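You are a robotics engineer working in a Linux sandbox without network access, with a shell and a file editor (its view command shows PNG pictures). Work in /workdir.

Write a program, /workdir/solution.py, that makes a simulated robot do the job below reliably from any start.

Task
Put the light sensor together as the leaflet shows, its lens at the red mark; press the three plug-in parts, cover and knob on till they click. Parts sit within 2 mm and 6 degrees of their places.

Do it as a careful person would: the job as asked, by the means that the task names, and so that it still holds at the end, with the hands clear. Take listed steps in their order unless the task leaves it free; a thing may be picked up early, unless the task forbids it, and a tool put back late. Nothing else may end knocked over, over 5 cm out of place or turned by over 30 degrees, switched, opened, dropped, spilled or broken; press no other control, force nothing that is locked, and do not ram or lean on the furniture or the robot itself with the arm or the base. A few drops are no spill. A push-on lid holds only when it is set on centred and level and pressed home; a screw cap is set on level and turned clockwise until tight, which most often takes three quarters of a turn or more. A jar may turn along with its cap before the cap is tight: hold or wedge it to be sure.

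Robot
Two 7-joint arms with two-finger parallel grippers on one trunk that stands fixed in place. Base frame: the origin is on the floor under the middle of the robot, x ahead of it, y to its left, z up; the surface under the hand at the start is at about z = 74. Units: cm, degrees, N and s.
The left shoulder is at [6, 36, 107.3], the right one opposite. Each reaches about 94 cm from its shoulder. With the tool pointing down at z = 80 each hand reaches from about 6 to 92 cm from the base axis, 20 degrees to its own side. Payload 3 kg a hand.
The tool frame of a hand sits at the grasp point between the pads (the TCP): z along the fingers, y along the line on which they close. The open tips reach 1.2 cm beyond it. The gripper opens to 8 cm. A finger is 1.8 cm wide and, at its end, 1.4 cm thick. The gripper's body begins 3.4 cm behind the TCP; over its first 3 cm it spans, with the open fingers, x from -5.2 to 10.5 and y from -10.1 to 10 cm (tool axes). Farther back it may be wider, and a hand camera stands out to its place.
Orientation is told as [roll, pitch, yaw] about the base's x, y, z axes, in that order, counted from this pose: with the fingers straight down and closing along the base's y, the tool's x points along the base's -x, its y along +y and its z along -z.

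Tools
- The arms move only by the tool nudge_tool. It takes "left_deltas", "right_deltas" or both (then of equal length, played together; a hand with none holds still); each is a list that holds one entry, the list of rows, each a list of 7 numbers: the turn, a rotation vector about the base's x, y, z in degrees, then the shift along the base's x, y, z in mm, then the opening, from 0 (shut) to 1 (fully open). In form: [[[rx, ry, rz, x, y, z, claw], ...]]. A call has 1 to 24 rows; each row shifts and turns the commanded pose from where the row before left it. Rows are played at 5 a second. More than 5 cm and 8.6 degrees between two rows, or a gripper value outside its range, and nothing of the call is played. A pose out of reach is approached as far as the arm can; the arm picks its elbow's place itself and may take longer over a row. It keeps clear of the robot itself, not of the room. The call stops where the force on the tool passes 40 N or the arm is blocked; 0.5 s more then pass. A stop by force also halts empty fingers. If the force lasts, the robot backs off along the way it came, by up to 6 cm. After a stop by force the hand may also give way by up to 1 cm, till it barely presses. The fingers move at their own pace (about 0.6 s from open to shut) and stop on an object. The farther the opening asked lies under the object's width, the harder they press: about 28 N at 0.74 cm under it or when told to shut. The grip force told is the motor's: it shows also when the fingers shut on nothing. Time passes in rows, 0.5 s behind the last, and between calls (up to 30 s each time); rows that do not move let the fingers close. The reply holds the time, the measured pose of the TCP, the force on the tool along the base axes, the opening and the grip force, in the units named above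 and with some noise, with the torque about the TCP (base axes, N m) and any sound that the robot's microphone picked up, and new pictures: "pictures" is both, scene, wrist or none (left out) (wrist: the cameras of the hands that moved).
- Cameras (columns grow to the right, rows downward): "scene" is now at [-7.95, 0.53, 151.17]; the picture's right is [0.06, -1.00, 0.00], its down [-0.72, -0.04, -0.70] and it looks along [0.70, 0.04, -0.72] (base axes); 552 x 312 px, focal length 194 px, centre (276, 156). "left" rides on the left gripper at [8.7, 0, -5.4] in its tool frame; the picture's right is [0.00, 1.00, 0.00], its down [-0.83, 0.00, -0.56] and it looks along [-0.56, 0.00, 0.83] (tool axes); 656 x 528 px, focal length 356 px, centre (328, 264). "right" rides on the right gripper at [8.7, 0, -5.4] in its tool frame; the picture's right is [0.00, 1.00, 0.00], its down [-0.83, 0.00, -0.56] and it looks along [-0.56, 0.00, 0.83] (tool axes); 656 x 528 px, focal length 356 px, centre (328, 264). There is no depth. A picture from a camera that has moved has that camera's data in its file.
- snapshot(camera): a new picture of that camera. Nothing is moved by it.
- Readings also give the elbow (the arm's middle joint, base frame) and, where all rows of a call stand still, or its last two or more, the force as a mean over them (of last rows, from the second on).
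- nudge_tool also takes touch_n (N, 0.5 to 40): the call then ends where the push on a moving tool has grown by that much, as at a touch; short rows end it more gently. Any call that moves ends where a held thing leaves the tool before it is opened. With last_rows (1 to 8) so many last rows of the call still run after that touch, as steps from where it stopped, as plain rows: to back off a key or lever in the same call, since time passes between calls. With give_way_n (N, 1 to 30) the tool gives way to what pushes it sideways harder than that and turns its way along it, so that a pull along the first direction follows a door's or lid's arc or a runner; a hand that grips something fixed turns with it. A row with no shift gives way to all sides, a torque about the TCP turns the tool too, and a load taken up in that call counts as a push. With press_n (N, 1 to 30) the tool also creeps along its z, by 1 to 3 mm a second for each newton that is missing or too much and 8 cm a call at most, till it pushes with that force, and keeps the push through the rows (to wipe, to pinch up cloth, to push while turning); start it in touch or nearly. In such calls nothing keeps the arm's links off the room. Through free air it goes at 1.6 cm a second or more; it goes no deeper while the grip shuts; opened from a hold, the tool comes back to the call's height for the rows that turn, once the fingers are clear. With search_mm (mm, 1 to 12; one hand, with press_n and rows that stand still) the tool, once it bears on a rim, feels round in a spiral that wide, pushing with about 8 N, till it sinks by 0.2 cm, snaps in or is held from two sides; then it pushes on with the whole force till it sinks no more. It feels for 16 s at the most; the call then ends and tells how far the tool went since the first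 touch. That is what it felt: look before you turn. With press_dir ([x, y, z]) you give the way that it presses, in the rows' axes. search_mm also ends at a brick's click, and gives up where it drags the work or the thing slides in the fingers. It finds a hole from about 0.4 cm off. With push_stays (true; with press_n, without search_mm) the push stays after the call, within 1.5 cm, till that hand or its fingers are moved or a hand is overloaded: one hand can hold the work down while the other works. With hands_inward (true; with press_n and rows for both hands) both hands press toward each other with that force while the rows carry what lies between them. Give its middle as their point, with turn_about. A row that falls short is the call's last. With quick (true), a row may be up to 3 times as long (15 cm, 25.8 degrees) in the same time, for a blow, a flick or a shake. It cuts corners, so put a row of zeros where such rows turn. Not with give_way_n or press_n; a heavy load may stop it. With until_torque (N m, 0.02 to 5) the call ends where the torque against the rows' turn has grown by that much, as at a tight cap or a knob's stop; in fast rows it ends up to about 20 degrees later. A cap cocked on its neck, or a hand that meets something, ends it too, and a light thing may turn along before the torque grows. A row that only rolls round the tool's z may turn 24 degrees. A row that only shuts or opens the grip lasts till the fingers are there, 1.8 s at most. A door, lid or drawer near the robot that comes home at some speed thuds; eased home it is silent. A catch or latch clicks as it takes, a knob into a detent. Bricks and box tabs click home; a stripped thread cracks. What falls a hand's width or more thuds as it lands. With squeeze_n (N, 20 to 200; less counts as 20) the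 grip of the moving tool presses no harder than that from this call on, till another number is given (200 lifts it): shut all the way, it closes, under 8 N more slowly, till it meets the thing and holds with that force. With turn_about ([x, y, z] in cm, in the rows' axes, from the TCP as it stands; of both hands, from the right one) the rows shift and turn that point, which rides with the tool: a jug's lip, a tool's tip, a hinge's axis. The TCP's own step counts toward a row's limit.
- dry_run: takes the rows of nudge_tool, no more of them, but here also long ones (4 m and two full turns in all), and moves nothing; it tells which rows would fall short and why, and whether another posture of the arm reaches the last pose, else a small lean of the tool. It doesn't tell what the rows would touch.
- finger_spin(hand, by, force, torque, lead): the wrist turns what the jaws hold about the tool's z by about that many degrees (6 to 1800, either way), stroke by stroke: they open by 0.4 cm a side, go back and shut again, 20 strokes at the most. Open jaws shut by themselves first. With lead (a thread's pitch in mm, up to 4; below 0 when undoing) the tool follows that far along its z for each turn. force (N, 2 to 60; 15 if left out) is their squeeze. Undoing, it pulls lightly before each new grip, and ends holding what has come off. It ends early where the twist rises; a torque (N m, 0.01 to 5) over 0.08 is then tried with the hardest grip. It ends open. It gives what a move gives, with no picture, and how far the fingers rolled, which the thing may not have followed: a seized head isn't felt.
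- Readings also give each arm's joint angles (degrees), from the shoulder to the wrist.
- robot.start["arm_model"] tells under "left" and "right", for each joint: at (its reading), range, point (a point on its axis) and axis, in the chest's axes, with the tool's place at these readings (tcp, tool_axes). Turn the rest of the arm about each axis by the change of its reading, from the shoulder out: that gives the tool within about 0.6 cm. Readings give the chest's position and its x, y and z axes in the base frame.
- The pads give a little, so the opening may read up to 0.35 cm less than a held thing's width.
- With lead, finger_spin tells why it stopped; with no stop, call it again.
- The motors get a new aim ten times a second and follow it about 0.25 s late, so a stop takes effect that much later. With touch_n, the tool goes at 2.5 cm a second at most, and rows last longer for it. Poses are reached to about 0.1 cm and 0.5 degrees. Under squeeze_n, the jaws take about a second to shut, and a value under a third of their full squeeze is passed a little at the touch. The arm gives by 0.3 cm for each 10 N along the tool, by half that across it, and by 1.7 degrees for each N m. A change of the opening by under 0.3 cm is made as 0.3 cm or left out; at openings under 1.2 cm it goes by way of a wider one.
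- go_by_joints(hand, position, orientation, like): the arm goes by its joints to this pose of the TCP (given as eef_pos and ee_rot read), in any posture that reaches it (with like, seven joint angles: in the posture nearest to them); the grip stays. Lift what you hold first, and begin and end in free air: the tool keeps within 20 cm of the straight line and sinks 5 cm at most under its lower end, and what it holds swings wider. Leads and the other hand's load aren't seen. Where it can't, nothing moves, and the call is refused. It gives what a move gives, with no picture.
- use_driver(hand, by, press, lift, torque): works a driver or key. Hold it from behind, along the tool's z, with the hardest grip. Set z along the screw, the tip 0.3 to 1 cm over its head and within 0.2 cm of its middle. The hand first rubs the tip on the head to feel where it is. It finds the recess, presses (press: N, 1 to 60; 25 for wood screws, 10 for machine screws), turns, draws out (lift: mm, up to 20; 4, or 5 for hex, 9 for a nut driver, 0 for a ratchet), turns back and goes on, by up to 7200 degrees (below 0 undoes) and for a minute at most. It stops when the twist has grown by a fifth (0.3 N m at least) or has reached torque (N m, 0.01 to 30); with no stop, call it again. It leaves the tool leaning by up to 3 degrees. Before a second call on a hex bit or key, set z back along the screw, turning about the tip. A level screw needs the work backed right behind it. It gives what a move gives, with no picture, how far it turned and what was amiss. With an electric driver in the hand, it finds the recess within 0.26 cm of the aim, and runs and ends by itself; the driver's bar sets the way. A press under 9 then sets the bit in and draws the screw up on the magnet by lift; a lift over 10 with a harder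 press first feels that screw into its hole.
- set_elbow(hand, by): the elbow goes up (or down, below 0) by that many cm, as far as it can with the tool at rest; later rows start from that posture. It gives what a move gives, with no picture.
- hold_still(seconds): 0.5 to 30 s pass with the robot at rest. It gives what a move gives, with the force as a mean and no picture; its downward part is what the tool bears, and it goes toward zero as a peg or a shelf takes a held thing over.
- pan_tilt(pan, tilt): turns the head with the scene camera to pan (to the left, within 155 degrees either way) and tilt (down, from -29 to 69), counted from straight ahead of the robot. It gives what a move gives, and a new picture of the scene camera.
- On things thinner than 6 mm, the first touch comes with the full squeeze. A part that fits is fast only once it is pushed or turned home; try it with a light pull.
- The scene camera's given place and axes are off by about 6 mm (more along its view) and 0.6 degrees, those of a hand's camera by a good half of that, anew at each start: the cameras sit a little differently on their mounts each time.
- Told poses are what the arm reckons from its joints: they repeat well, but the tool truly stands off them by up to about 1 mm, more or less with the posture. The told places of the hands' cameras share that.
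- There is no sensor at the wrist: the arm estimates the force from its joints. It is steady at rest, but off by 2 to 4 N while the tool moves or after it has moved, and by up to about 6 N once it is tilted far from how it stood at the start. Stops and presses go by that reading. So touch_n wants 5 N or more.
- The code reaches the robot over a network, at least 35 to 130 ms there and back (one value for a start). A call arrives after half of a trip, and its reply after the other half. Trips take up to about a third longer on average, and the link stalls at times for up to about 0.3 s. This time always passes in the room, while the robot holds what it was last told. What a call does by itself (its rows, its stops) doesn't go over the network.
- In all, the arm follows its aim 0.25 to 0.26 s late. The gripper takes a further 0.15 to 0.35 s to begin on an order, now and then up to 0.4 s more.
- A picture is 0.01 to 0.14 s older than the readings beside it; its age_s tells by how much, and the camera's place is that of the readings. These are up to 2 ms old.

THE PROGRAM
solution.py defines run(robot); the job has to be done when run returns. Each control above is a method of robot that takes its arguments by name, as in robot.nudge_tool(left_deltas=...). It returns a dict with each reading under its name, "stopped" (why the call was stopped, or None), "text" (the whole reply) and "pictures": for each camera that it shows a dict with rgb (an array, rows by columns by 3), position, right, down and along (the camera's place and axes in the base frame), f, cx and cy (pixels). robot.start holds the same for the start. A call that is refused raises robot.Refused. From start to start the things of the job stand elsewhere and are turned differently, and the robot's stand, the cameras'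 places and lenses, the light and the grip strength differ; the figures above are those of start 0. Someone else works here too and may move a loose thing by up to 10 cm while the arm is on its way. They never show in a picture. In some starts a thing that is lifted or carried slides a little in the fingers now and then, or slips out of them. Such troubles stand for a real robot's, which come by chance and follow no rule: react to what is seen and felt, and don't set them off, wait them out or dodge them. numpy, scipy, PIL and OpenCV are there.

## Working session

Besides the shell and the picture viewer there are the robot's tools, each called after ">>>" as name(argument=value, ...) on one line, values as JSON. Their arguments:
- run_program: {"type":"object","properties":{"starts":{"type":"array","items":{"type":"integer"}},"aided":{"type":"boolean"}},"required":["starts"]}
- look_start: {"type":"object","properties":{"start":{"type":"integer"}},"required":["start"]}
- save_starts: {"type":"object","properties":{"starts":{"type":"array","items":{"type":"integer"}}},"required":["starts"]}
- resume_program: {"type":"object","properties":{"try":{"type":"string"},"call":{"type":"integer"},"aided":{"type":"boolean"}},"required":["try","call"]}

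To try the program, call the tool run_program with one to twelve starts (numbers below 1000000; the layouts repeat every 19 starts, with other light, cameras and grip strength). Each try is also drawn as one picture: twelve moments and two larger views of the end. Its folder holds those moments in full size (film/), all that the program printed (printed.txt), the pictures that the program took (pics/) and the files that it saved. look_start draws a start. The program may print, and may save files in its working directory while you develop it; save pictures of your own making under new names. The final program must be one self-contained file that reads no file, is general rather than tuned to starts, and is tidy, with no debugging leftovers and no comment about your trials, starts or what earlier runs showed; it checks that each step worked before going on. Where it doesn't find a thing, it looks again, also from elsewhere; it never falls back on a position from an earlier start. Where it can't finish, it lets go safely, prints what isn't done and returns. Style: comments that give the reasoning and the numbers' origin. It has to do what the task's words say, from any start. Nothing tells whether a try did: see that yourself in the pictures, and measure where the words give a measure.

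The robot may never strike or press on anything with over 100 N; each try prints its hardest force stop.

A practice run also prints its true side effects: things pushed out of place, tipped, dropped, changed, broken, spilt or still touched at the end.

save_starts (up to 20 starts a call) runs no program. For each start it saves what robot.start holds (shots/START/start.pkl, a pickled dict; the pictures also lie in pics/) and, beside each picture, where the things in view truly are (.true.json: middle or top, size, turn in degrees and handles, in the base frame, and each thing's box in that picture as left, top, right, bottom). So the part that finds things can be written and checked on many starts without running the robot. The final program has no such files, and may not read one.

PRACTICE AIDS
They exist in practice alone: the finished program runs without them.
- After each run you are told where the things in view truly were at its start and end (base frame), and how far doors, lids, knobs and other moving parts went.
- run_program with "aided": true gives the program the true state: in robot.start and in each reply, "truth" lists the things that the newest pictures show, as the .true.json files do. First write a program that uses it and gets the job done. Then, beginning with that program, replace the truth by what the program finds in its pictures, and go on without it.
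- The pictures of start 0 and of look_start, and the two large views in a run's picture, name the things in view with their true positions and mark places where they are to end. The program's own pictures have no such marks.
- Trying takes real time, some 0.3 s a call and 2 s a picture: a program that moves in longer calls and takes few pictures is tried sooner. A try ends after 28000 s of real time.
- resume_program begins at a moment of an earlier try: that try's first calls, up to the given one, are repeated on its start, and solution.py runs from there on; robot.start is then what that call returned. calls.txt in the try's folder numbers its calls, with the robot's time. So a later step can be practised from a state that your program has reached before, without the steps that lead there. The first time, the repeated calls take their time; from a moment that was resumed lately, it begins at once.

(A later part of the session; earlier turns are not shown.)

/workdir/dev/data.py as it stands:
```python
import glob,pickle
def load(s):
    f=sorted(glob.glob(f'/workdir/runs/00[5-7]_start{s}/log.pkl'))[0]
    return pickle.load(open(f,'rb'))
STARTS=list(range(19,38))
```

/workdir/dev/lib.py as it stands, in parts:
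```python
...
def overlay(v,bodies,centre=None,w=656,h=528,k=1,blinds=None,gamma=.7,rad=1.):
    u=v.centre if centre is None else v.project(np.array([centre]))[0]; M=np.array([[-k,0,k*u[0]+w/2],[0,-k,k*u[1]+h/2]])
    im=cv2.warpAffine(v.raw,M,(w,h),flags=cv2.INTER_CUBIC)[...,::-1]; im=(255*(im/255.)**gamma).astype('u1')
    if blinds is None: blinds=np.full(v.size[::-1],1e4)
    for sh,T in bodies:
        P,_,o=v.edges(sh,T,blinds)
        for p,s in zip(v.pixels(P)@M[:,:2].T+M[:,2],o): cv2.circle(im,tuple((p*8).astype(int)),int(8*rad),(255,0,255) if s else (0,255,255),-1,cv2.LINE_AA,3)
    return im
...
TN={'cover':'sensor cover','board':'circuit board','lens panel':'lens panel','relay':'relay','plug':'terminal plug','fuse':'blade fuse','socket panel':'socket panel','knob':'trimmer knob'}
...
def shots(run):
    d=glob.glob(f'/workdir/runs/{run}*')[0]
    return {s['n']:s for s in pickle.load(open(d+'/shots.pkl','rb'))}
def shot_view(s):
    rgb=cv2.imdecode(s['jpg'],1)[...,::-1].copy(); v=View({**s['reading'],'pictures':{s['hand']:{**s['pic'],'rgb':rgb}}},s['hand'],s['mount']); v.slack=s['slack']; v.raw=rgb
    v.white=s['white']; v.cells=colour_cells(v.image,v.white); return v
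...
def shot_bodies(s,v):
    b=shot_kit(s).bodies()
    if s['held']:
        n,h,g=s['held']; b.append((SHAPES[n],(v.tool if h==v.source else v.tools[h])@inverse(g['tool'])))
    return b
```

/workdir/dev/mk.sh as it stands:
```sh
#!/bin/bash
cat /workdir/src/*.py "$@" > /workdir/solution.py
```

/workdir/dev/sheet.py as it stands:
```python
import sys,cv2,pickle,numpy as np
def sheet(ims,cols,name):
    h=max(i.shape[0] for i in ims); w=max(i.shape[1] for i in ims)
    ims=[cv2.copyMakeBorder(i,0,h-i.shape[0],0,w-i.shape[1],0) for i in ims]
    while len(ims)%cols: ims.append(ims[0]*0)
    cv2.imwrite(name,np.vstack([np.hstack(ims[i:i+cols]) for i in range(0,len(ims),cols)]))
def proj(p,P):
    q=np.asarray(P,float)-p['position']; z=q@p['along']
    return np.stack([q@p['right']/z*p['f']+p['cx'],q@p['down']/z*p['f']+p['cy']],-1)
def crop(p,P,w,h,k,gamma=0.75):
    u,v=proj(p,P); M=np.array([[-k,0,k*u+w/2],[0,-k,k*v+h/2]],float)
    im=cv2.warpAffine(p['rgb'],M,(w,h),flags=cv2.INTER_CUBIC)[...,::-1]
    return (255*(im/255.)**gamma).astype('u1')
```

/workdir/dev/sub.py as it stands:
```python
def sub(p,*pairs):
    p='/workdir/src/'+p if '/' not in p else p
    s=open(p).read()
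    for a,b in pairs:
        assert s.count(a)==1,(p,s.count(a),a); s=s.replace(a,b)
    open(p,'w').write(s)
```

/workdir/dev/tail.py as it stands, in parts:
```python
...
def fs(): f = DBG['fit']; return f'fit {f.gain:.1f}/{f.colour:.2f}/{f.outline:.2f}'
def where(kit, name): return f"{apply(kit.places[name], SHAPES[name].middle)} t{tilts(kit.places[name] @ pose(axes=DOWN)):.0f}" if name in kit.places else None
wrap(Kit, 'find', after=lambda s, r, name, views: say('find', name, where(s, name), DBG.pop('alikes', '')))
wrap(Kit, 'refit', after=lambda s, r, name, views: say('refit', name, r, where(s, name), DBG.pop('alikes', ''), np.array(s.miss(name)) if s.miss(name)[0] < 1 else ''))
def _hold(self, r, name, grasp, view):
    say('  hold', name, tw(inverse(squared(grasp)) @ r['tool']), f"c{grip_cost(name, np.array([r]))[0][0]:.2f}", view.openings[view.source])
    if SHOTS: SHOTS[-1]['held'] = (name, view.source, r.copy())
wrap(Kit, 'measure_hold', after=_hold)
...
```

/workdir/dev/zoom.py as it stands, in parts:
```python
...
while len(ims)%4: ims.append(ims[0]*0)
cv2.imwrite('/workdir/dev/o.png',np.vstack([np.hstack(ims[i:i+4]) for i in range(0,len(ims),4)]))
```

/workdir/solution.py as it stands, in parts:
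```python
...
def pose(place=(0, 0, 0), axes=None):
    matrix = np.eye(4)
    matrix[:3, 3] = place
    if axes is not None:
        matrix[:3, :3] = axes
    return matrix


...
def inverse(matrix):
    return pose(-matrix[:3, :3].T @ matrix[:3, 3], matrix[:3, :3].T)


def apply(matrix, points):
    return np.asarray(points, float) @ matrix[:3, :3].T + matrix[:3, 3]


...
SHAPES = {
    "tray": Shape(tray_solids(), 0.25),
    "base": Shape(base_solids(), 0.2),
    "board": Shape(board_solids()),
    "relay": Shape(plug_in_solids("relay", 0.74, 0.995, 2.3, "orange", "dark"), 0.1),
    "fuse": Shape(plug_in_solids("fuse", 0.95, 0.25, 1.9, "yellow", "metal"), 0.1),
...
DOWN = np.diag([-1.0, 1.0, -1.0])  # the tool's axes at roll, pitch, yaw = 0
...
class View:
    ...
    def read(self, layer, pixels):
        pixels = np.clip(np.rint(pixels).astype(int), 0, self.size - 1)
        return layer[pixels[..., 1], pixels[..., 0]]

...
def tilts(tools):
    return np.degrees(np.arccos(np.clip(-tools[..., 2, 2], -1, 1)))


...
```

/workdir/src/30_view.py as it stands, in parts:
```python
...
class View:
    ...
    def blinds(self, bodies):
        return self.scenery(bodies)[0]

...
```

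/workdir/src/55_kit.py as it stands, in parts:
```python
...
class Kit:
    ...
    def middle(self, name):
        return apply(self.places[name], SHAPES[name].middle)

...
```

```bash
cd /workdir; python - <<'EOF'
exec(open('/workdir/dev/sub.py').read())
sub('/workdir/dev/tail.py',('''def where(kit, name): return f"{apply(kit.places[name], SHAPES[name].middle)} t{tilts(kit.places[name] @ pose(axes=DOWN)):.0f}" if name in kit.places else None
''','''TN = {'cover':'sensor cover','board':'circuit board','plug':'terminal plug','fuse':'blade fuse','knob':'trimmer knob'}
def true(name):
    for t in DBG['rig'].now.get('truth') or []:
        if t['name'] == TN.get(name, name): return t
def where(kit, name):
    if name not in kit.places: return None
    t = true(name); m = kit.middle(name)
    return f"{m} t{tilts(kit.places[name] @ pose(axes=DOWN)):.0f}" + (f" (err {m - t['centre']} t{t.get('tilt', 0):.0f})" if t and 'centre' in t else '')
'''),
('''view.openings[view.source])
''','''view.openings[view.source], *([f"err {apply(view.tool @ inverse(r['tool']), SHAPES[name].middle) - t['centre']}"] if (t := true(name)) and 'centre' in t else []))
'''))
EOF
dev/mk.sh dev/tail.py; python -c "import ast;ast.parse(open('/workdir/solution.py').read())"
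```

```text
(no output)
```

>>> run_program(starts=[19,22,24,25,31,32], aided=true)

```text
start 19: the program ran to its end; ended at 1457 s after 802 calls; force stops 0; side effects: eye lens is still touched; picture: runs/013_start19/film.png
truly, at the start (base frame, cm): lens panel middle [79.0, -3.2, 75.2], turned 179.0 degrees; socket panel middle [69.6, 17.8, 75.7], turned -12.0 degrees; circuit board middle [73.5, 11.5, 77.7], turned -90.0 degrees; relay middle [76.1, 3.7, 75.5], turned 68.0 degrees; blade fuse middle [79.1, -8.7, 75.1], turned -117.0 degrees; terminal plug middle [73.9, -14.5, 75.3], turned -165.0 degrees; sensor cover middle [64.5, -16.0, 76.1], turned -88.0 degrees; trimmer knob middle [80.9, -13.6, 74.6], turned 179.0 degrees; yellow cloth middle [61.6, -47.9, 75.7], its own corners [[71.7, -45.4, 74.8], [69.6, -53.4, 74.1], [56.4, -51.5, 74.1], [56.7, -37.9, 74.1]], 29% lying open; sensor base middle [69.0, -1.0, 76.7], turned -90.0 degrees; sensor kit board middle [69.0, -1.0, 75.1], turned -90.0 degrees; grey t-shirt middle [65.7, 46.7, 78.4], its own corners (two of the hem, then the upper outer ends) [[66.6, 37.3, 74.4], [63.8, 47.8, 74.2], [78.6, 38.7, 75.2], [59.7, 39.8, 74.1]], the middle of its top edge [68.9, 57.8, 74.4], 12% lying open
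truly, at the end (base frame, cm): lens panel middle [47.8, 5.4, 114.1], turned -114.0 degrees; socket panel middle [69.7, 17.8, 75.7], turned -12.0 degrees; circuit board middle [69.0, -0.9, 77.7], turned -90.0 degrees; relay middle [69.0, 1.5, 77.0], turned 90.0 degrees; blade fuse middle [69.0, -2.5, 76.8], turned 90.0 degrees; terminal plug middle [69.0, -4.2, 76.9], turned -90.0 degrees; sensor cover middle [64.5, -16.0, 76.1], turned -88.0 degrees; trimmer knob middle [80.9, -13.6, 74.6], turned 179.0 degrees; yellow cloth middle [61.6, -47.9, 75.7], its own corners [[71.7, -45.4, 74.8], [69.6, -53.4, 74.1], [56.4, -51.5, 74.1], [56.7, -37.9, 74.1]], 29% lying open
board: the board isn't where it was thought to be
fuse: the right hand doesn't see the fuse
fuse: the right hand doesn't see the fuse
lens panel: the left hand doesn't see the lens panel
lens panel: the left hand fell short of its aim
lens panel: the left hand fell short of its aim
lens panel: the left hand fell short of its aim
lens panel: the left hand fell short of its aim
lens panel: the left hand fell short of its aim
lens panel: the left hand fell short of its aim
lens panel: the left hand fell short of its aim
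lens panel: the left hand fell short of its aim
lens panel: the left hand fell short of its aim
lens panel: the left hand fell short of its aim
lens panel: the left hand fell short of its aim
lens panel: the left hand fell short of its aim
lens panel: the left hand fell short of its aim
lens panel: the left hand fell short of its aim
lens panel: the left hand fell short of its aim
lens panel: the left hand fell short of its aim
lens panel: the left hand fell short of its aim
lens panel: the left hand fell short of its aim
lens panel: the left hand fell short of its aim
lens panel: the left hand fell short of its aim
lens panel: the left hand fell short of its aim
lens panel: the left hand fell short of its aim
lens panel: the left hand fell short of its aim
lens panel: the left hand fell short of its aim
lens panel: the left hand fell short of its aim
lens panel: the left hand fell short of its aim
lens panel: the left hand fell short of its aim
Not done: lens panel, socket panel, cover, knob

start 22: the program ran to its end; ended at 2940 s after 1560 calls; force stops 0; side effects: none; picture: runs/013_start22/film.png
truly, at the start (base frame, cm): lens panel middle [60.4, 24.9, 75.2], turned 141.0 degrees; socket panel middle [77.1, 9.4, 74.8], turned 136.0 degrees; circuit board middle [70.7, 23.1, 77.6], turned -143.0 degrees; relay middle [59.8, 20.7, 75.5], turned -1.0 degrees; blade fuse middle [77.1, 11.5, 74.3], turned 22.0 degrees; terminal plug middle [68.3, 0.9, 75.3], turned 169.0 degrees; sensor cover middle [59.5, -6.0, 76.1], turned -88.0 degrees; trimmer knob middle [69.4, 12.9, 75.4], turned 46.0 degrees; yellow cloth middle [56.6, -37.9, 75.7], its own corners [[66.7, -35.4, 74.8], [64.6, -43.4, 74.1], [51.4, -41.5, 74.1], [51.7, -27.9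, 74.1]], 29% lying open; grey t-shirt middle [60.7, 56.7, 78.4], its own corners (two of the hem, then the upper outer ends) [[61.5, 47.3, 74.4], [58.8, 57.8, 74.2], [73.6, 48.7, 75.2], [54.7, 49.8, 74.1]], the middle of its top edge [63.9, 67.8, 74.4], 12% lying open; sensor base middle [64.0, 9.0, 76.7], turned -90.0 degrees; sensor kit board middle [64.0, 9.0, 75.1], turned -90.0 degrees
truly, at the end (base frame, cm): lens panel middle [64.0, 14.3, 76.8], turned -90.0 degrees; socket panel middle [64.0, 3.4, 76.8], turned -90.0 degrees; circuit board middle [64.0, 9.0, 77.7], turned -90.0 degrees; relay middle [64.0, 11.5, 77.0], turned 90.0 degrees; blade fuse middle [64.0, 7.5, 76.8], turned 90.0 degrees; terminal plug middle [64.0, 5.7, 76.9], turned 90.0 degrees; sensor cover middle [59.5, -6.0, 76.1], turned -88.0 degrees; trimmer knob middle [69.4, 12.9, 75.4], turned 46.0 degrees; grey t-shirt middle [60.7, 56.7, 78.3], its own corners (two of the hem, then the upper outer ends) [[61.5, 47.3, 74.4], [58.8, 57.8, 74.2], [73.6, 48.7, 75.2], [54.7, 49.8, 74.1]], the middle of its top edge [63.9, 67.8, 74.4], 12% lying open; yellow cloth middle [56.6, -37.9, 75.7], its own corners [[66.7, -35.4, 74.8], [64.6, -43.4, 74.1], [51.4, -41.5, 74.1], [51.7, -27.9, 74.1]], 29% lying open; folded grey t-shirt middle [45.3, 83.1, 76.9], turned -89.0 degrees; folded grey t-shirt middle [45.9, 83.8, 75.0], turned -91.0 degrees
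fuse: the fuse isn't where it was thought to be
fuse: the right hand doesn't see the fuse
fuse: the right hand doesn't see the fuse
fuse: the left hand doesn't see the fuse
fuse: the left hand doesn't see the fuse
fuse: the right hand doesn't see the fuse
fuse: the right hand doesn't see the fuse
socket panel: the right hand doesn't see the socket panel
socket panel: the right hand doesn't see the socket panel
socket panel: the fingers didn't close on the socket panel as planned
socket panel: the right hand doesn't see the socket panel
socket panel: the socket panel isn't where it was thought to be
solution.py:2286: RuntimeWarning: invalid value encountered in scalar divide
  def _alikes(self, r, *a): DBG['alikes'] = ' '.join(f'{f.colour:.2f}/{f.outline:.2f}/{f.merit() / r[0].merit():.2f}' for f in r[:2])
socket panel: the socket panel isn't where it was thought to be
socket panel: the socket panel isn't where it was thought to be
socket panel: the socket panel isn't where it was thought to be
socket panel: the socket panel isn't where it was thought to be
socket panel: the socket panel isn't where it was thought to be
socket panel: the socket panel isn't where it was thought to be
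socket panel: the socket panel isn't where it was thought to be
socket panel: the socket panel isn't where it was thought to be
socket panel: the socket panel isn't where it was thought to be
socket panel: the socket panel isn't where it was thought to be
socket panel: the socket panel isn't where it was thought to be
socket panel: the socket panel isn't where it was thought to be
socket panel: the socket panel isn't where it was thought to be
socket panel: the socket panel isn't where it was thought to be
Not done: socket panel, cover, knob

start 24: the program ran to its end; ended at 3583 s after 1808 calls; force stops 0; side effects: none; picture: runs/013_start24/film.png
truly, at the start (base frame, cm): lens panel middle [73.5, 14.9, 76.5], turned -90.0 degrees; socket panel middle [65.0, 13.8, 76.5], turned -90.0 degrees; circuit board middle [75.4, 10.7, 77.5], turned -175.0 degrees; relay middle [82.0, -10.2, 75.1], turned 91.0 degrees; blade fuse middle [81.7, -16.1, 74.3], turned -149.0 degrees; terminal plug middle [76.8, -17.4, 75.3], turned -47.0 degrees; sensor cover middle [66.7, -27.2, 76.1], turned -111.0 degrees; trimmer knob middle [75.2, -5.1, 75.4], turned 171.0 degrees; grey t-shirt middle [65.7, 41.7, 78.4], its own corners (two of the hem, then the upper outer ends) [[66.6, 32.3, 74.4], [63.8, 42.7, 74.2], [78.6, 33.6, 75.2], [59.8, 34.8, 74.1]], the middle of its top edge [69.0, 52.7, 74.4], 12% lying open; sensor base middle [69.0, -6.0, 76.7], turned -90.0 degrees; sensor kit board middle [69.0, -6.0, 75.1], turned -90.0 degrees; yellow cloth middle [61.6, -53.0, 75.7], its own corners [[71.7, -50.4, 74.8], [69.6, -58.5, 74.1], [56.4, -56.5, 74.1], [56.7, -42.9, 74.1]], 29% lying open; sensor leaflet middle [94.7, -5.2, 87.3], turned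 -90.0 degrees
truly, at the end (base frame, cm): circuit board middle [69.0, -6.0, 77.7], turned -91.0 degrees; sensor cover middle [66.7, -27.2, 76.1], turned -111.0 degrees; grey t-shirt middle [65.8, 41.7, 78.3], its own corners (two of the hem, then the upper outer ends) [[66.6, 32.3, 74.4], [63.8, 42.7, 74.2], [78.7, 33.7, 75.2], [59.8, 34.8, 74.1]], the middle of its top edge [69.0, 52.7, 74.4], 12% lying open; yellow cloth middle [61.6, -53.0, 75.7], its own corners [[71.7, -50.4, 74.8], [69.6, -58.5, 74.1], [56.4, -56.5, 74.1], [56.7, -42.9, 74.1]], 29% lying open; folded grey t-shirt middle [50.4, 68.1, 76.9], turned -89.0 degrees; folded grey t-shirt middle [50.9, 68.7, 75.0], turned -91.0 degrees
fuse: the right hand doesn't see the fuse
fuse: the right hand doesn't see the fuse
fuse: the right hand doesn't see the fuse
fuse: the right hand doesn't see the fuse
plug: stopped in row 4 (right hand): the held thing left the tool; the commanded pose is now the measured one
plug: the plug isn't where it was thought to be
lens panel: stopped in row 4 (left hand): the held thing left the tool; the commanded pose is now the measured
lens panel: the lens panel isn't where it was thought to be
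socket panel: the fingers didn't close on the socket panel as planned
socket panel: the fingers didn't close on the socket panel as planned
socket panel: the fingers didn't close on the socket panel as planned
socket panel: the fingers didn't close on the socket panel as planned
socket panel: the socket panel isn't where it was thought to be
solution.py:2286: RuntimeWarning: invalid value encountered in scalar divide
  def _alikes(self, r, *a): DBG['alikes'] = ' '.join(f'{f.colour:.2f}/{f.outline:.2f}/{f.merit() / r[0].merit():.2f}' for f in r[:2])
socket panel: the socket panel isn't where it was thought to be
socket panel: the socket panel isn't where it was thought to be
socket panel: the socket panel isn't where it was thought to be
socket panel: the socket panel isn't where it was thought to be
socket panel: the socket panel isn't where it was thought to be
socket panel: the socket panel isn't where it was thought to be
socket panel: the socket panel isn't where it was thought to be
socket panel: the socket panel isn't where it was thought to be
socket panel: the socket panel isn't where it was thought to be
socket panel: the socket panel isn't where it was thought to be
socket panel: the socket panel isn't where it was thought to be
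socket panel: the socket panel isn't where it was thought to be
socket panel: the socket panel isn't where it was thought to be
socket panel: the kit board has been moved
socket panel: the socket panel isn't where it was thought to be
socket panel: the socket panel isn't where it was thought to be
socket panel: the socket panel isn't where it was thought to be
Not done: socket panel, cover, knob

start 25: the program ran to its end; ended at 3393 s after 1703 calls; force stops 0; side effects: none; picture: runs/013_start25/film.png
truly, at the start (base frame, cm): lens panel middle [73.9, 16.1, 75.2], turned 176.0 degrees; socket panel middle [73.1, 1.3, 75.7], turned -74.0 degrees; circuit board middle [62.9, 11.7, 76.9], turned -55.0 degrees; relay middle [73.3, -16.9, 75.5], turned 155.0 degrees; blade fuse middle [76.3, -21.1, 74.3], turned -14.0 degrees; terminal plug middle [71.5, -7.2, 75.3], turned 159.0 degrees; sensor cover middle [61.4, -14.3, 76.1], turned -89.0 degrees; trimmer knob middle [76.5, 10.9, 74.8], turned -95.0 degrees; grey t-shirt middle [60.7, 46.7, 78.4], its own corners (two of the hem, then the upper outer ends) [[61.6, 37.3, 74.4], [58.8, 47.8, 74.2], [73.6, 38.7, 75.2], [54.7, 39.8, 74.1]], the middle of its top edge [63.9, 57.8, 74.4], 12% lying open; sensor base middle [64.0, -1.0, 76.7], turned -90.0 degrees; sensor kit board middle [64.0, -1.0, 75.1], turned -90.0 degrees; yellow cloth middle [56.6, -47.9, 75.7], its own corners [[66.7, -45.4, 74.8], [64.6, -53.4, 74.1], [51.4, -51.5, 74.1], [51.7, -37.9, 74.1]], 29% lying open; sensor leaflet middle [89.3, 2.1, 87.3], turned -89.0 degrees
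truly, at the end (base frame, cm): circuit board middle [64.0, -1.0, 77.7], turned -90.0 degrees; sensor cover middle [61.4, -14.3, 76.1], turned -89.0 degrees; grey t-shirt middle [60.8, 46.7, 78.3], its own corners (two of the hem, then the upper outer ends) [[61.6, 37.3, 74.4], [58.8, 47.8, 74.2], [73.7, 38.7, 75.2], [54.7, 39.8, 74.1]], the middle of its top edge [63.9, 57.8, 74.4], 12% lying open; yellow cloth middle [56.6, -47.9, 75.7], its own corners [[66.7, -45.4, 74.8], [64.6, -53.4, 74.1], [51.4, -51.5, 74.1], [51.7, -37.9, 74.1]], 29% lying open; folded grey t-shirt middle [45.3, 73.1, 76.9], turned -89.0 degrees; folded grey t-shirt middle [45.9, 73.8, 75.0], turned -91.0 degrees
fuse: the left hand doesn't see the fuse
lens panel: the right hand doesn't see the lens panel
lens panel: the right hand doesn't see the lens panel
lens panel: the lens panel isn't where it was thought to be
lens panel: the lens panel isn't where it was thought to be
lens panel: the lens panel isn't seen
lens panel: the lens panel isn't where it was thought to be
lens panel: the lens panel isn't where it was thought to be
socket panel: the left hand fell short of its aim
socket panel: the fingers didn't close on the socket panel as planned
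socket panel: the fingers didn't close on the socket panel as planned
socket panel: the fingers didn't close on the socket panel as planned
socket panel: the fingers didn't close on the socket panel as planned
socket panel: the socket panel isn't where it was thought to be
socket panel: the kit board has been moved
socket panel: the socket panel isn't where it was thought to be
socket panel: the socket panel isn't where it was thought to be
solution.py:2286: RuntimeWarning: invalid value encountered in scalar divide
  def _alikes(self, r, *a): DBG['alikes'] = ' '.join(f'{f.colour:.2f}/{f.outline:.2f}/{f.merit() / r[0].merit():.2f}' for f in r[:2])
socket panel: the socket panel isn't where it was thought to be
socket panel: the socket panel isn't where it was thought to be
socket panel: the socket panel isn't where it was thought to be
socket panel: the socket panel isn't where it was thought to be
socket panel: the socket panel isn't where it was thought to be
socket panel: the socket panel isn't where it was thought to be
socket panel: the socket panel isn't where it was thought to be
socket panel: the socket panel isn't seen
socket panel: the socket panel isn't where it was thought to be
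Not done: socket panel, cover, knob

start 31: the program ran to its end; ended at 3581 s after 1774 calls; force stops 0; side effects: none; picture: runs/013_start31/film.png
truly, at the start (base frame, cm): lens panel middle [76.7, 10.0, 75.2], turned 60.0 degrees; socket panel middle [65.0, 23.8, 76.5], turned -90.0 degrees; circuit board middle [75.0, 18.4, 77.6], turned -144.0 degrees; relay middle [67.0, 13.7, 75.5], turned 3.0 degrees; blade fuse middle [75.5, -2.3, 75.1], turned 138.0 degrees; terminal plug middle [81.7, -4.2, 74.5], turned -30.0 degrees; sensor cover middle [64.8, -15.9, 76.1], turned -146.0 degrees; trimmer knob middle [71.8, -6.3, 75.4], turned 124.0 degrees; sensor base middle [69.0, 4.0, 76.7], turned -90.0 degrees; yellow cloth middle [61.6, -42.9, 75.7], its own corners [[71.7, -40.4, 74.8], [69.6, -48.4, 74.1], [56.4, -46.5, 74.1], [56.7, -32.9, 74.1]], 29% lying open; sensor kit board middle [69.0, 4.0, 75.1], turned -90.0 degrees; grey t-shirt middle [65.7, 51.7, 78.4], its own corners (two of the hem, then the upper outer ends) [[66.5, 42.3, 74.4], [63.8, 52.8, 74.2], [78.6, 43.7, 75.2], [59.7, 44.8, 74.1]], the middle of its top edge [68.9, 62.8, 74.4], 12% lying open
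truly, at the end (base frame, cm): circuit board middle [69.1, 4.0, 77.7], turned -90.0 degrees; sensor cover middle [64.8, -15.9, 76.1], turned -146.0 degrees; grey t-shirt middle [66.0, 51.8, 78.2], its own corners (two of the hem, then the upper outer ends) [[66.6, 42.3, 74.4], [63.8, 52.8, 74.2], [78.9, 44.0, 75.2], [59.7, 44.7, 74.1]], the middle of its top edge [68.9, 62.8, 74.4], 12% lying open; yellow cloth middle [61.6, -42.9, 75.7], its own corners [[71.7, -40.4, 74.8], [69.6, -48.4, 74.1], [56.4, -46.5, 74.1], [56.7, -32.9, 74.1]], 29% lying open; folded grey t-shirt middle [50.3, 78.1, 76.9], turned -89.0 degrees; folded grey t-shirt middle [50.9, 78.8, 75.0], turned -91.0 degrees
lens panel: stopped in row 17 (left hand): the held thing left the tool; the commanded pose is now the measure
socket panel: the fingers didn't close on the socket panel as planned
socket panel: the fingers didn't close on the socket panel as planned
socket panel: the socket panel isn't where it was thought to be
solution.py:2286: RuntimeWarning: invalid value encountered in scalar divide
  def _alikes(self, r, *a): DBG['alikes'] = ' '.join(f'{f.colour:.2f}/{f.outline:.2f}/{f.merit() / r[0].merit():.2f}' for f in r[:2])
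socket panel: the socket panel isn't where it was thought to be
socket panel: the socket panel isn't where it was thought to be
socket panel: the socket panel isn't where it was thought to be
socket panel: the socket panel isn't where it was thought to be
socket panel: the socket panel isn't where it was thought to be
socket panel: the socket panel isn't where it was thought to be
socket panel: the socket panel isn't where it was thought to be
socket panel: the socket panel isn't where it was thought to be
socket panel: the socket panel isn't where it was thought to be
socket panel: the socket panel isn't where it was thought to be
socket panel: the socket panel isn't where it was thought to be
socket panel: the socket panel isn't where it was thought to be
socket panel: the socket panel isn't where it was thought to be
socket panel: the socket panel isn't where it was thought to be
socket panel: the socket panel isn't where it was thought to be
socket panel: the socket panel isn't where it was thought to be
socket panel: the socket panel isn't where it was thought to be
socket panel: the socket panel isn't where it was thought to be
socket panel: the socket panel isn't where it was thought to be
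Not done: socket panel, cover, knob

start 32: the program ran to its end; ended at 2281 s after 1200 calls; force stops 0; side effects: none; picture: runs/013_start32/film.png
truly, at the start (base frame, cm): lens panel middle [78.5, 19.9, 76.5], turned -90.0 degrees; socket panel middle [71.1, 12.6, 75.7], turned -50.0 degrees; circuit board middle [78.5, 11.5, 77.7], turned -90.0 degrees; relay middle [81.1, -17.1, 75.5], turned -87.0 degrees; blade fuse middle [84.5, 8.3, 75.1], turned -16.0 degrees; terminal plug middle [76.1, -20.4, 75.3], turned -70.0 degrees; sensor cover middle [72.6, -14.0, 76.1], turned -15.0 degrees; trimmer knob middle [79.8, -5.8, 75.4], turned -124.0 degrees; grey t-shirt middle [70.7, 46.7, 78.4], its own corners (two of the hem, then the upper outer ends) [[71.6, 37.3, 74.4], [68.8, 47.8, 74.2], [83.6, 38.7, 75.2], [64.7, 39.8, 74.1]], the middle of its top edge [73.9, 57.8, 74.4], 12% lying open; sensor base middle [74.0, -1.0, 76.7], turned -90.0 degrees; yellow cloth middle [66.6, -47.9, 75.7], its own corners [[76.7, -45.4, 74.8], [74.6, -53.4, 74.1], [61.4, -51.5, 74.1], [61.7, -37.9, 74.1]], 29% lying open; sensor kit board middle [74.0, -1.0, 75.1], turned -90.0 degrees
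truly, at the end (base frame, cm): circuit board middle [74.0, -0.9, 77.7], turned -90.0 degrees; sensor cover middle [72.6, -14.0, 76.1], turned -15.0 degrees; yellow cloth middle [66.6, -47.9, 75.7], its own corners [[76.7, -45.4, 74.8], [74.6, -53.4, 74.1], [61.4, -51.5, 74.1], [61.7, -37.9, 74.1]], 29% lying open; grey t-shirt middle [70.7, 47.3, 78.1], its own corners (two of the hem, then the upper outer ends) [[71.5, 37.3, 74.4], [68.8, 47.8, 74.2], [83.8, 38.9, 75.2], [64.7, 39.8, 74.1]], the middle of its top edge [74.0, 57.8, 74.4], 12% lying open; folded grey t-shirt middle [55.3, 73.1, 76.9], turned -89.0 degrees; folded grey t-shirt middle [55.9, 73.8, 75.0], turned -91.0 degrees
fuse: the right hand doesn't see the fuse
fuse: the right hand doesn't see the fuse
fuse: the right hand doesn't see the fuse
fuse: the right hand doesn't see the fuse
fuse: the left hand doesn't see the fuse
socket panel: the left arm can't reach there
socket panel: the right hand doesn't see the socket panel
socket panel: the socket panel isn't where it was thought to be
socket panel: the socket panel isn't where it was thought to be
socket panel: the socket panel isn't where it was thought to be
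socket panel: the socket panel isn't where it was thought to be
socket panel: the socket panel isn't where it was thought to be
socket panel: the socket panel isn't where it was thought to be
socket panel: the socket panel isn't where it was thought to be
solution.py:2286: RuntimeWarning: invalid value encountered in scalar divide
  def _alikes(self, r, *a): DBG['alikes'] = ' '.join(f'{f.colour:.2f}/{f.outline:.2f}/{f.merit() / r[0].merit():.2f}' for f in r[:2])
socket panel: the socket panel isn't where it was thought to be
socket panel: the socket panel isn't where it was thought to be
socket panel: the socket panel isn't where it was thought to be
socket panel: the socket panel isn't where it was thought to be
socket panel: the socket panel isn't where it was thought to be
socket panel: the socket panel isn't where it was thought to be
solution.py:2286: RuntimeWarning: divide by zero encountered in scalar divide
  def _alikes(self, r, *a): DBG['alikes'] = ' '.join(f'{f.colour:.2f}/{f.outline:.2f}/{f.merit() / r[0].merit():.2f}' for f in r[:2])
socket panel: the socket panel isn't where it was thought to be
socket panel: the socket panel isn't where it was thought to be
socket panel: the socket panel isn't where it was thought to be
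socket panel: the socket panel isn't where it was thought to be
socket panel: the socket panel isn't where it was thought to be
Not done: socket panel, cover, knob
```

```bash
cd /workdir; awk '/INSTALL socket/{f=1} f' runs/013_start31/log.txt | cut -c1-175 | head -48; echo; awk '/INSTALL socket/{f=1} f' runs/013_start22/log.txt | grep -v "probe\|grip\|hold" | cut -c1-175 | head -42
```

```text
737 INSTALL socket panel
738   repose right [ -1.39  -1.28  -8.01 138.14  -0.26  43.13  -9.19] [-17.51   0.08  17.41  -0.04   0.76  -0.13  -0.41]
751 refit socket panel True [64.9  23.82 76.5 ] t0 (err [-0.1   0.02 -0.  ] t4) 0.64/0.76/1.00 0.58/0.66/0.74 
751 route socket panel 0.42 left y0.3 c0.21 g0.50 s0.00 > y0.3 c0.21 g0.35 s0.17 t0
751 PICK socket panel left
752   repose right [ -1.39  -1.28  -8.01 138.14  -0.26  43.13  -9.19] [-17.41   0.08  17.41  -0.04   0.76  -0.13  -0.41]
757   onto left socket panel fit 23.0/0.63/0.54 y0.3 c0.21 g0.50 s0.00 
765   probe left 1.08 F6 left 0.06 drift [0.02 0.04 0.  ]  [-0.4, 1.5, 0.7]
766   grip left 0.00 -> 0.49 29.1N
768 !! socket panel: the fingers didn't close on the socket panel as planned
769   repose right [ -1.39  -1.28  -8.01 138.14  -0.26  43.13  -9.19] [-17.41   0.08  17.41  -0.04   0.76  -0.13  -0.41]
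781 refit socket panel True [64.88 23.86 76.44] t5 (err [-0.12  0.06 -0.06] t4) 0.58/0.70/1.00 0.57/0.57/0.86 
781 route socket panel 0.49 left y0.3 c0.21 g0.50 s0.00 > y0.3 c0.21 g0.35 s0.17 t0
781 PICK socket panel left
782   repose right [ -1.39  -1.28  -8.01 138.14  -0.26  43.13  -9.19] [-17.41   0.08  17.31  -0.04   0.76  -0.13  -0.41]
786   onto left socket panel fit 20.4/0.57/0.71 y0.3 c0.21 g0.50 s0.00 
792   probe left 1.10 F6 left 0.03 drift [ 0.   -0.01 -0.  ]  [-0.6, 0.1, 0.9]
793   grip left 0.00 -> 0.49 28.8N
795 !! socket panel: the fingers didn't close on the socket panel as planned
796   repose right [ -1.39  -1.28  -8.01 138.14  -0.26  43.13  -9.19] [-17.41   0.08  17.31  -0.04   0.76  -0.13  -0.41]
808 refit socket panel True [64.88 23.86 76.45] t5 (err [-0.12  0.06 -0.05] t5) 0.59/0.71/1.00 0.57/0.59/0.88 
808 route socket panel 0.64 left y0.3 c0.32 g0.50 s0.00 > y0.3 c0.32 g0.35 s0.10 t15
808 PICK socket panel left
809   repose right [ -1.39  -1.28  -8.01 138.14  -0.26  43.13  -9.19] [-17.31   0.08  17.31  -0.04   0.76  -0.13  -0.41]
813   onto left socket panel fit 20.8/0.58/0.70 y0.3 c0.32 g0.50 s0.00 
821   probe left 1.29 F6 left -0.03 drift [ 0.01 -0.06 -0.01]  [-0.9, 0.7, 1.2]
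822   grip left 0.00 -> 0.23 28.7N
824   hold socket panel [ 0.05  0.01 -0.18  0.04  0.17 -0.01] c0.48 0.19 err [-0.1   0.03  0.05]
824 route socket panel 0.74 left y0.3 c0.48 g0.50 s0.00 > y0.3 c0.48 g0.35 s0.00 t15
824 INSERT
825   repose right [ -1.39  -1.28  -8.01 138.14  -0.26  43.13  -9.19] [-17.31   0.08  17.31  -0.04   0.76  -0.13  -0.41]
828   hold socket panel [ 0.01  0.01  0.01  0.15 -0.02 -0.27] c0.47 0.19 err [-0.07  0.1  -0.  ]
836   hold socket panel [ 0.02  0.01 -0.02  0.25  0.09 -0.31] c0.51 0.19 err [-0.08  0.1  -0.03]
845   probe left 3.88 F8 left 0.23 drift [-0.    0.02  0.  ]  [-2.2, 1.3, 6.7]
848   repose right [ -1.39  -1.28  -8.01 138.14  -0.26  43.13  -9.19] [-17.31   0.08  17.31  -0.04   0.76  -0.13  -0.41]
861 refit socket panel False [68.97 -1.59 76.75] t0 (err [-0.13  0.11 -0.05] t1) 0.09/0.24/1.00 0.09/0.25/1.00 [0. 0. 0.]
861 find socket panel [72.58 35.76 77.67] t90 (err [ 3.48 37.46  0.87] t1) 0.55/0.45/1.00 0.63/0.43/0.99
861 !! socket panel: the socket panel isn't where it was thought to be
862   repose right [ -1.39  -1.28  -8.01 138.14  -0.26  43.13  -9.19] [-17.21   0.08  17.21  -0.04   0.76  -0.13  -0.41]
874 refit socket panel False [72.58 35.76 77.67] t90 (err [ 3.48 37.46  0.87] t1) -0.33/0.08/1.00 -0.34/0.08/1.02 
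874 find socket panel None 0.00/0.00/nan 0.00/0.00/nan
874 !! socket panel: the socket panel isn't where it was thought to be
874 HUNT socket panel
874 SURVEY
875   repose right [ -1.39  -1.28  -8.01 138.14  -0.26  43.13  -9.19] [-17.21   0.08  17.21  -0.04   0.76  -0.13  -0.41]
891   repose left [ -6.1    1.84 -12.41 134.26   0.57  43.93 -18.92] [-15.9    0.06  15.81  -0.16  -0.47   0.27   0.42]
903 cal [68.99  4.07 74.76  0.04 -0.02  0.17] [ 0.03 -0.04 -0.    0.   -0.09 -0.05] [85.02  7.08 74.3  -1.06 -0.   -0.74]
903 find socket panel None 0.20/0.17/1.00 -0.07/0.34/-0.19

730 INSTALL socket panel
742 refit socket panel True [78.2   6.52 74.78] t90 (err [-0.    0.02 -0.02] t90) 0.79/0.65/1.00 0.79/0.53/0.90 
742 route socket panel 2.84 left z3.5 c0.51 g0.50 s0.00 > x3.9 c0.53 g0.35 s1.69 t30 H
742 PICK socket panel left
746   onto left socket panel fit 37.3/0.77/0.65 z3.5 c0.51 g0.50 s0.00 
756 route socket panel 2.52 left z3.5 c0.52 g0.50 s0.00 > x3.9 c0.57 g0.35 s1.49 t15 H
756 HAND_OVER
773 !! socket panel: the right hand doesn't see the socket panel
774 route socket panel 2.76 left z3.5 c0.52 g0.35 s0.00 > x3.9 c0.53 g0.35 s1.60 t30 H
774 HAND_OVER
791   repose right [  1.55  -2.11  -5.08 139.2   -0.27  42.91  -3.31] [-11.15  -0.09  11.18   0.2    0.47  -0.41  -0.39]
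791 !! socket panel: the right hand doesn't see the socket panel
792 PUT_DOWN
793   repose right [  1.55  -2.11  -5.08 139.2   -0.27  42.91  -3.31] [-11.15   0.01  11.18   0.2    0.57  -0.41  -0.39]
799   repose right [  1.55  -2.11  -5.08 139.2   -0.27  42.91  -3.31] [-11.15  -0.09  11.18   0.2    0.57  -0.41  -0.39]
812 refit socket panel True [47.04 -0.68 74.77] t90 (err [-0.06  0.02 -0.03] t90) 0.79/0.70/1.00 0.80/0.60/0.89 
812 route socket panel 1.91 left x3.9 c0.44 g0.50 s0.00 > y0.3 c0.32 g0.35 s0.13 t15 H
812 PICK socket panel left
813   repose right [  1.55  -2.11  -5.08 139.2   -0.27  42.91  -3.31] [-11.05  -0.09  11.08   0.2    0.57  -0.41  -0.39]
817   onto left socket panel fit 40.1/0.81/0.63 x3.9 c0.44 g0.50 s0.00 
824 route socket panel 1.67 left x3.9 c0.44 g0.50 s0.00 > y0.3 c0.21 g0.35 s0.21 t0 H
824 HAND_OVER
836   onto right socket panel fit 2.0/0.17/0.61 y0.3 c0.21 g0.35 s0.21 
851   repose right [  1.55  -2.11  -5.08 139.2   -0.27  42.91  -3.31] [-10.25  -0.09  10.28   0.2    0.57  -0.21  -0.19]
851 !! socket panel: the fingers didn't close on the socket panel as planned
852 route socket panel 1.82 left x3.9 c0.44 g0.35 s0.00 > y0.3 c0.21 g0.35 s0.21 t0 H
852 HAND_OVER
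869 !! socket panel: the right hand doesn't see the socket panel
870 PUT_DOWN
887 refit socket panel True [46.96  0.03 74.76] t90 (err [-0.14  0.03 -0.04] t90) 0.81/0.64/1.00 0.77/0.53/0.79 
887 route socket panel 1.91 left x3.9 c0.44 g0.50 s0.00 > y0.3 c0.32 g0.35 s0.13 t15 H
887 PICK socket panel left
891   onto left socket panel fit 40.7/0.83/0.63 x3.9 c0.44 g0.50 s0.00 
899 route socket panel 2.37 left x3.9 c0.43 g0.50 s0.00 > y0.3 c0.21 g0.35 s0.21 t0 H
899 HAND_OVER
911   onto right socket panel fit 2.5/0.21/0.52 y0.3 c0.21 g0.35 s0.21 
927 route socket panel 1.13 right y0.3 c0.24 g0.35 s0.21 > y0.3 c0.24 g0.35 s0.13 t1
927 INSERT
955 refit socket panel False [63.94  3.41 76.76] t0 (err [-0.06  0.01 -0.04] t1) 0.13/0.25/1.00 0.14/0.25/1.00 [ 0. -0.  0.]
955 find socket panel [67.48 41.13 77.4 ] t176 (err [ 3.48 37.73  0.6 ] t1) 0.70/0.35/1.00 0.69/0.34/0.97
955 !! socket panel: the socket panel isn't where it was thought to be
959   repose right [  1.55  -2.11  -5.08 139.2   -0.27  42.91  -3.31] [-10.85  -0.09  10.88   0.1    0.67  -0.11  -0.69]
```

```bash
cd /workdir/dev; cat > v.py <<'EOF'
# v.py RUN [zK] [r] [@part] n n n ... : overlays of logged pictures (n: the last picture up to that call); zoomed on the TCP or a part
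from lib import *
S=shots(sys.argv[1]); ims=[]; k=1; raw=False; at=None
for a in sys.argv[2:]:
    if a[0]=='z': k=float(a[1:]); continue
    if a=='r': raw=not raw; continue
    if a[0]=='@': at=[n for n in list(TN)+['base'] if n.startswith(a[1:])][0] if a[1:] else None; continue
    n,_,back=a.partition('-'); keys=[x for x in S if x<=int(n)]
    for n in keys[-int(back or 1):]:
        s=S[n]; v=shot_view(s); b=shot_bodies(s,v)
        c=None if k==1 else apply(v.tool,(0,0,1.5))
        if at: c=apply([p for sh,p in b if sh is SHAPES[at]][0],SHAPES[at].middle)
        im=overlay(v,[] if raw else b,c,w=560,h=440,k=k*(.85 if k==1 else 1),blinds=v.blinds(b),rad=.7 if k==1 else 1,gamma=.8)
        cv2.putText(im,str(n),(5,20),0,.7,(0,0,255),2); ims.append(im)
while len(ims)%3 and len(ims)>3: ims.append(ims[0]*0)
cv2.imwrite('/workdir/dev/o.png',np.vstack([np.hstack(ims[i:i+3]) for i in range(0,len(ims),3)]))
EOF
python v.py 013_start31 z2.5 @sock 861-3 r 861-3
```

```text
(no output)
```

View /workdir/dev/o.png

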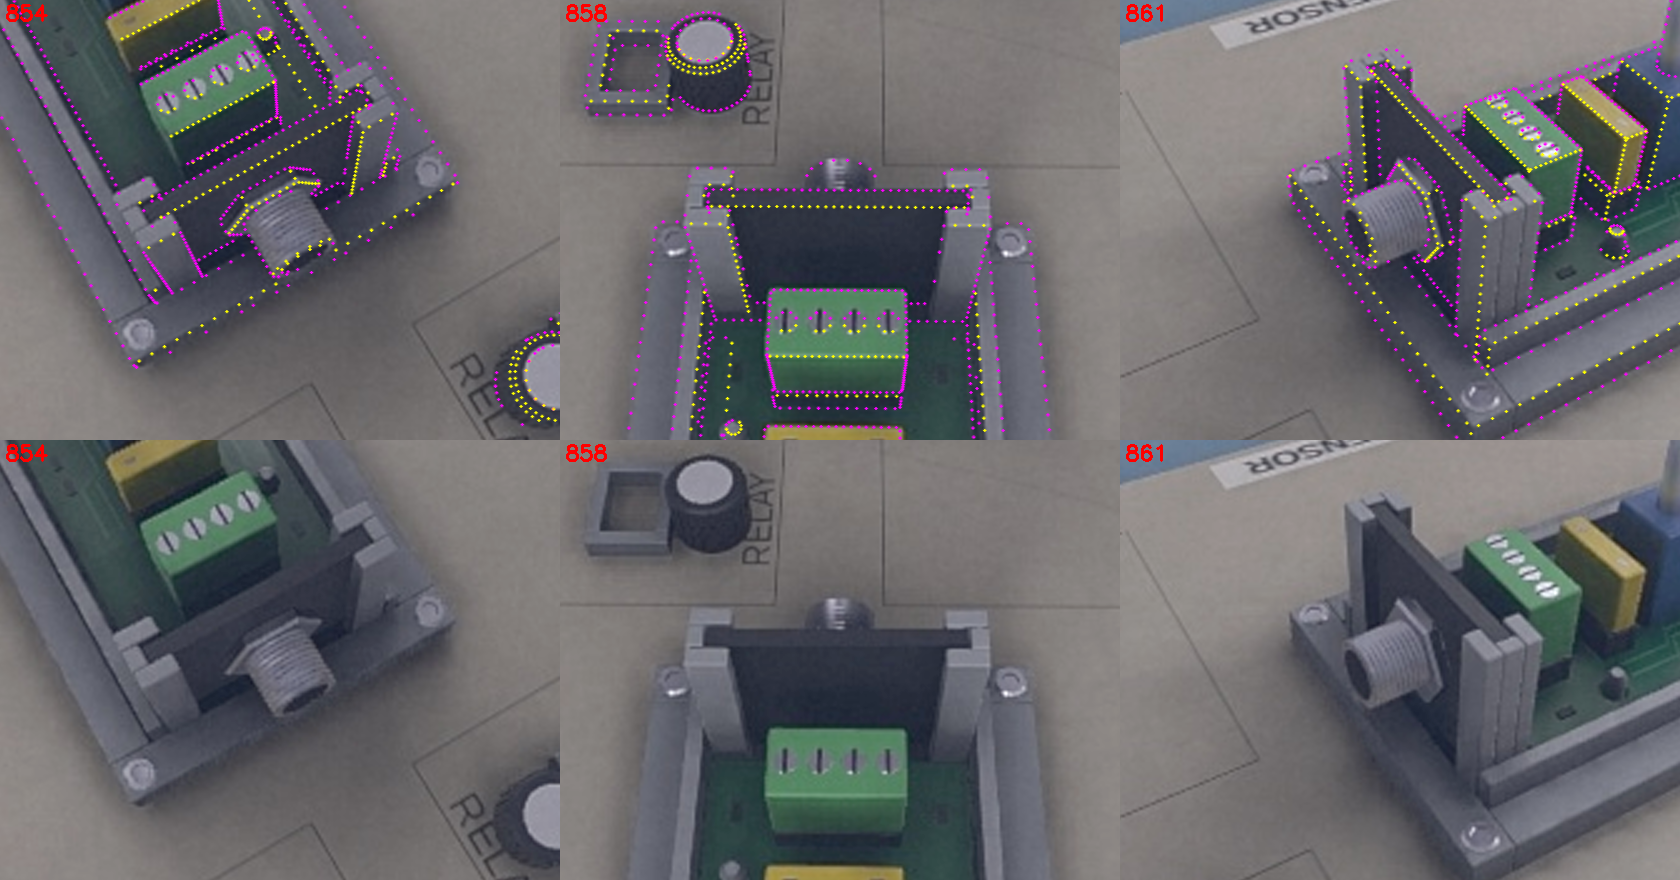

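```bash
cd /workdir; grep -n "doesn't see" runs/013_start*/log.txt | sed 's/.*start//; s/log.txt:[0-9]*://' | cut -c1-70 | tr '\n' ';'; echo; awk '/INSTALL lens/{f=1} f' runs/013_start19/log.txt | cut -c1-175 | head -24; cd dev; a=($(grep "doesn't see" ../runs/013_start32/log.txt | awk '{print $1}')); python v.py 013_start32 z3.5 @fuse $((a[0]-1))-3 $((a[4]-1))-3 @sock z2.5 $((a[5]-1))-3
```

```text
19/439 !! fuse: the right hand doesn't see the fuse;19/455 !! fuse: the right hand doesn't see the fuse;19/690 !! lens panel: the left hand doesn't see the lens panel;22/289 !! fuse: the right hand doesn't see the fuse;22/304 !! fuse: the right hand doesn't see the fuse;22/353 !! fuse: the left hand doesn't see the fuse;22/368 !! fuse: the left hand doesn't see the fuse;22/418 !! fuse: the right hand doesn't see the fuse;22/434 !! fuse: the right hand doesn't see the fuse;22/773 !! socket panel: the right hand doesn't see the socket panel;22/791 !! socket panel: the right hand doesn't see the socket panel;22/869 !! socket panel: the right hand doesn't see the socket panel;24/262 !! fuse: the right hand doesn't see the fuse;24/308 !! fuse: the right hand doesn't see the fuse;24/323 !! fuse: the right hand doesn't see the fuse;24/370 !! fuse: the right hand doesn't see the fuse;25/222 !! fuse: the left hand doesn't see the fuse;25/454 !! lens panel: the right hand doesn't see the lens panel;25/470 !! lens panel: the right hand doesn't see the lens panel;32/218 !! fuse: the right hand doesn't see the fuse;32/234 !! fuse: the right hand doesn't see the fuse;32/283 !! fuse: the right hand doesn't see the fuse;32/299 !! fuse: the right hand doesn't see the fuse;32/346 !! fuse: the left hand doesn't see the fuse;32/707 !! socket panel: the right hand doesn't see the socket panel;
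641 INSTALL lens panel
642   repose right [ -4.3    0.43 -10.82 136.12   0.12  43.46 -15.19] [-28.4   -0.03  28.52  -0.02  -0.52  -0.06   0.39]
654 refit lens panel True [79.03 -3.17 75.27] t90 (err [0.03 0.03 0.07] t90) 0.78/0.68/1.00 0.73/0.58/0.82 
654 route lens panel 3.26 right x2.2 c1.00 g0.50 s0.00 > x3.9 c0.59 g0.35 s1.40 t15 H
654 PICK lens panel right
658   repose left [ -3.21  -0.25  -9.73 136.96  -0.07  43.29 -12.91] [ 37.61   0.15 -37.57  -0.26  -0.23   0.21   0.21]
663   onto right lens panel fit 41.8/0.77/0.66 x2.2 c1.00 g0.50 s0.00 
671   probe right 0.89 F6 left 0.06 drift [0.04 0.   0.01]  [1.3, 0.6, 0.8]
672   grip right 0.00 -> 2.12 29.3N
674   hold lens panel [ 0.   -0.01  0.01 -0.1   0.1  -0.01] c1.19 2.12 err [0.   0.04 0.01]
674 route lens panel 3.32 right x2.2 c1.19 g0.50 s0.00 > x3.9 c0.59 g0.35 s1.40 t15 H
674 HAND_OVER
678   hold lens panel [ 0.02 -0.   -0.01 -0.03 -0.01  0.02] c1.23 2.12 err [ 0.02 -0.06  0.01]
690   repose left [ -3.21  -0.25  -9.73 136.96  -0.07  43.29 -12.91] [ 31.51  -0.25 -31.57   0.04  -0.13  -0.09   0.01]
690 !! lens panel: the left hand doesn't see the lens panel
691   hold lens panel [ 0.01 -0.   -0.01 -0.07  0.06  0.08] c1.27 2.14 err [-0.   -0.04 -0.1 ]
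691 route lens panel 3.62 right x2.2 c1.27 g0.35 s0.00 > x3.9 c0.57 g0.35 s1.36 t0 H
691 HAND_OVER
694   hold lens panel [ 0.   -0.   -0.   -0.07 -0.02  0.08] c1.29 2.14 err [ 0.01 -0.05 -0.1 ]
703   onto left lens panel fit 4.5/0.15/0.78 x3.9 c0.57 g0.35 s1.36 
706   probe left 1.62 F6 left -0.08 drift [-0.03  0.02 -0.02]  [-3.2, 0.2, 2.8]
707   grip left 0.00 -> 3.82 29.1N
714   repose right [ -4.3    0.43 -10.82 136.12   0.12  43.46 -15.19] [-23.1    0.17  23.02  -0.22  -0.12   0.14   0.19]
715   hold lens panel [ 0.    0.   -0.02  0.14  0.21 -0.1 ] c0.54 3.82 err [-0.   -0.08 -0.03]
```

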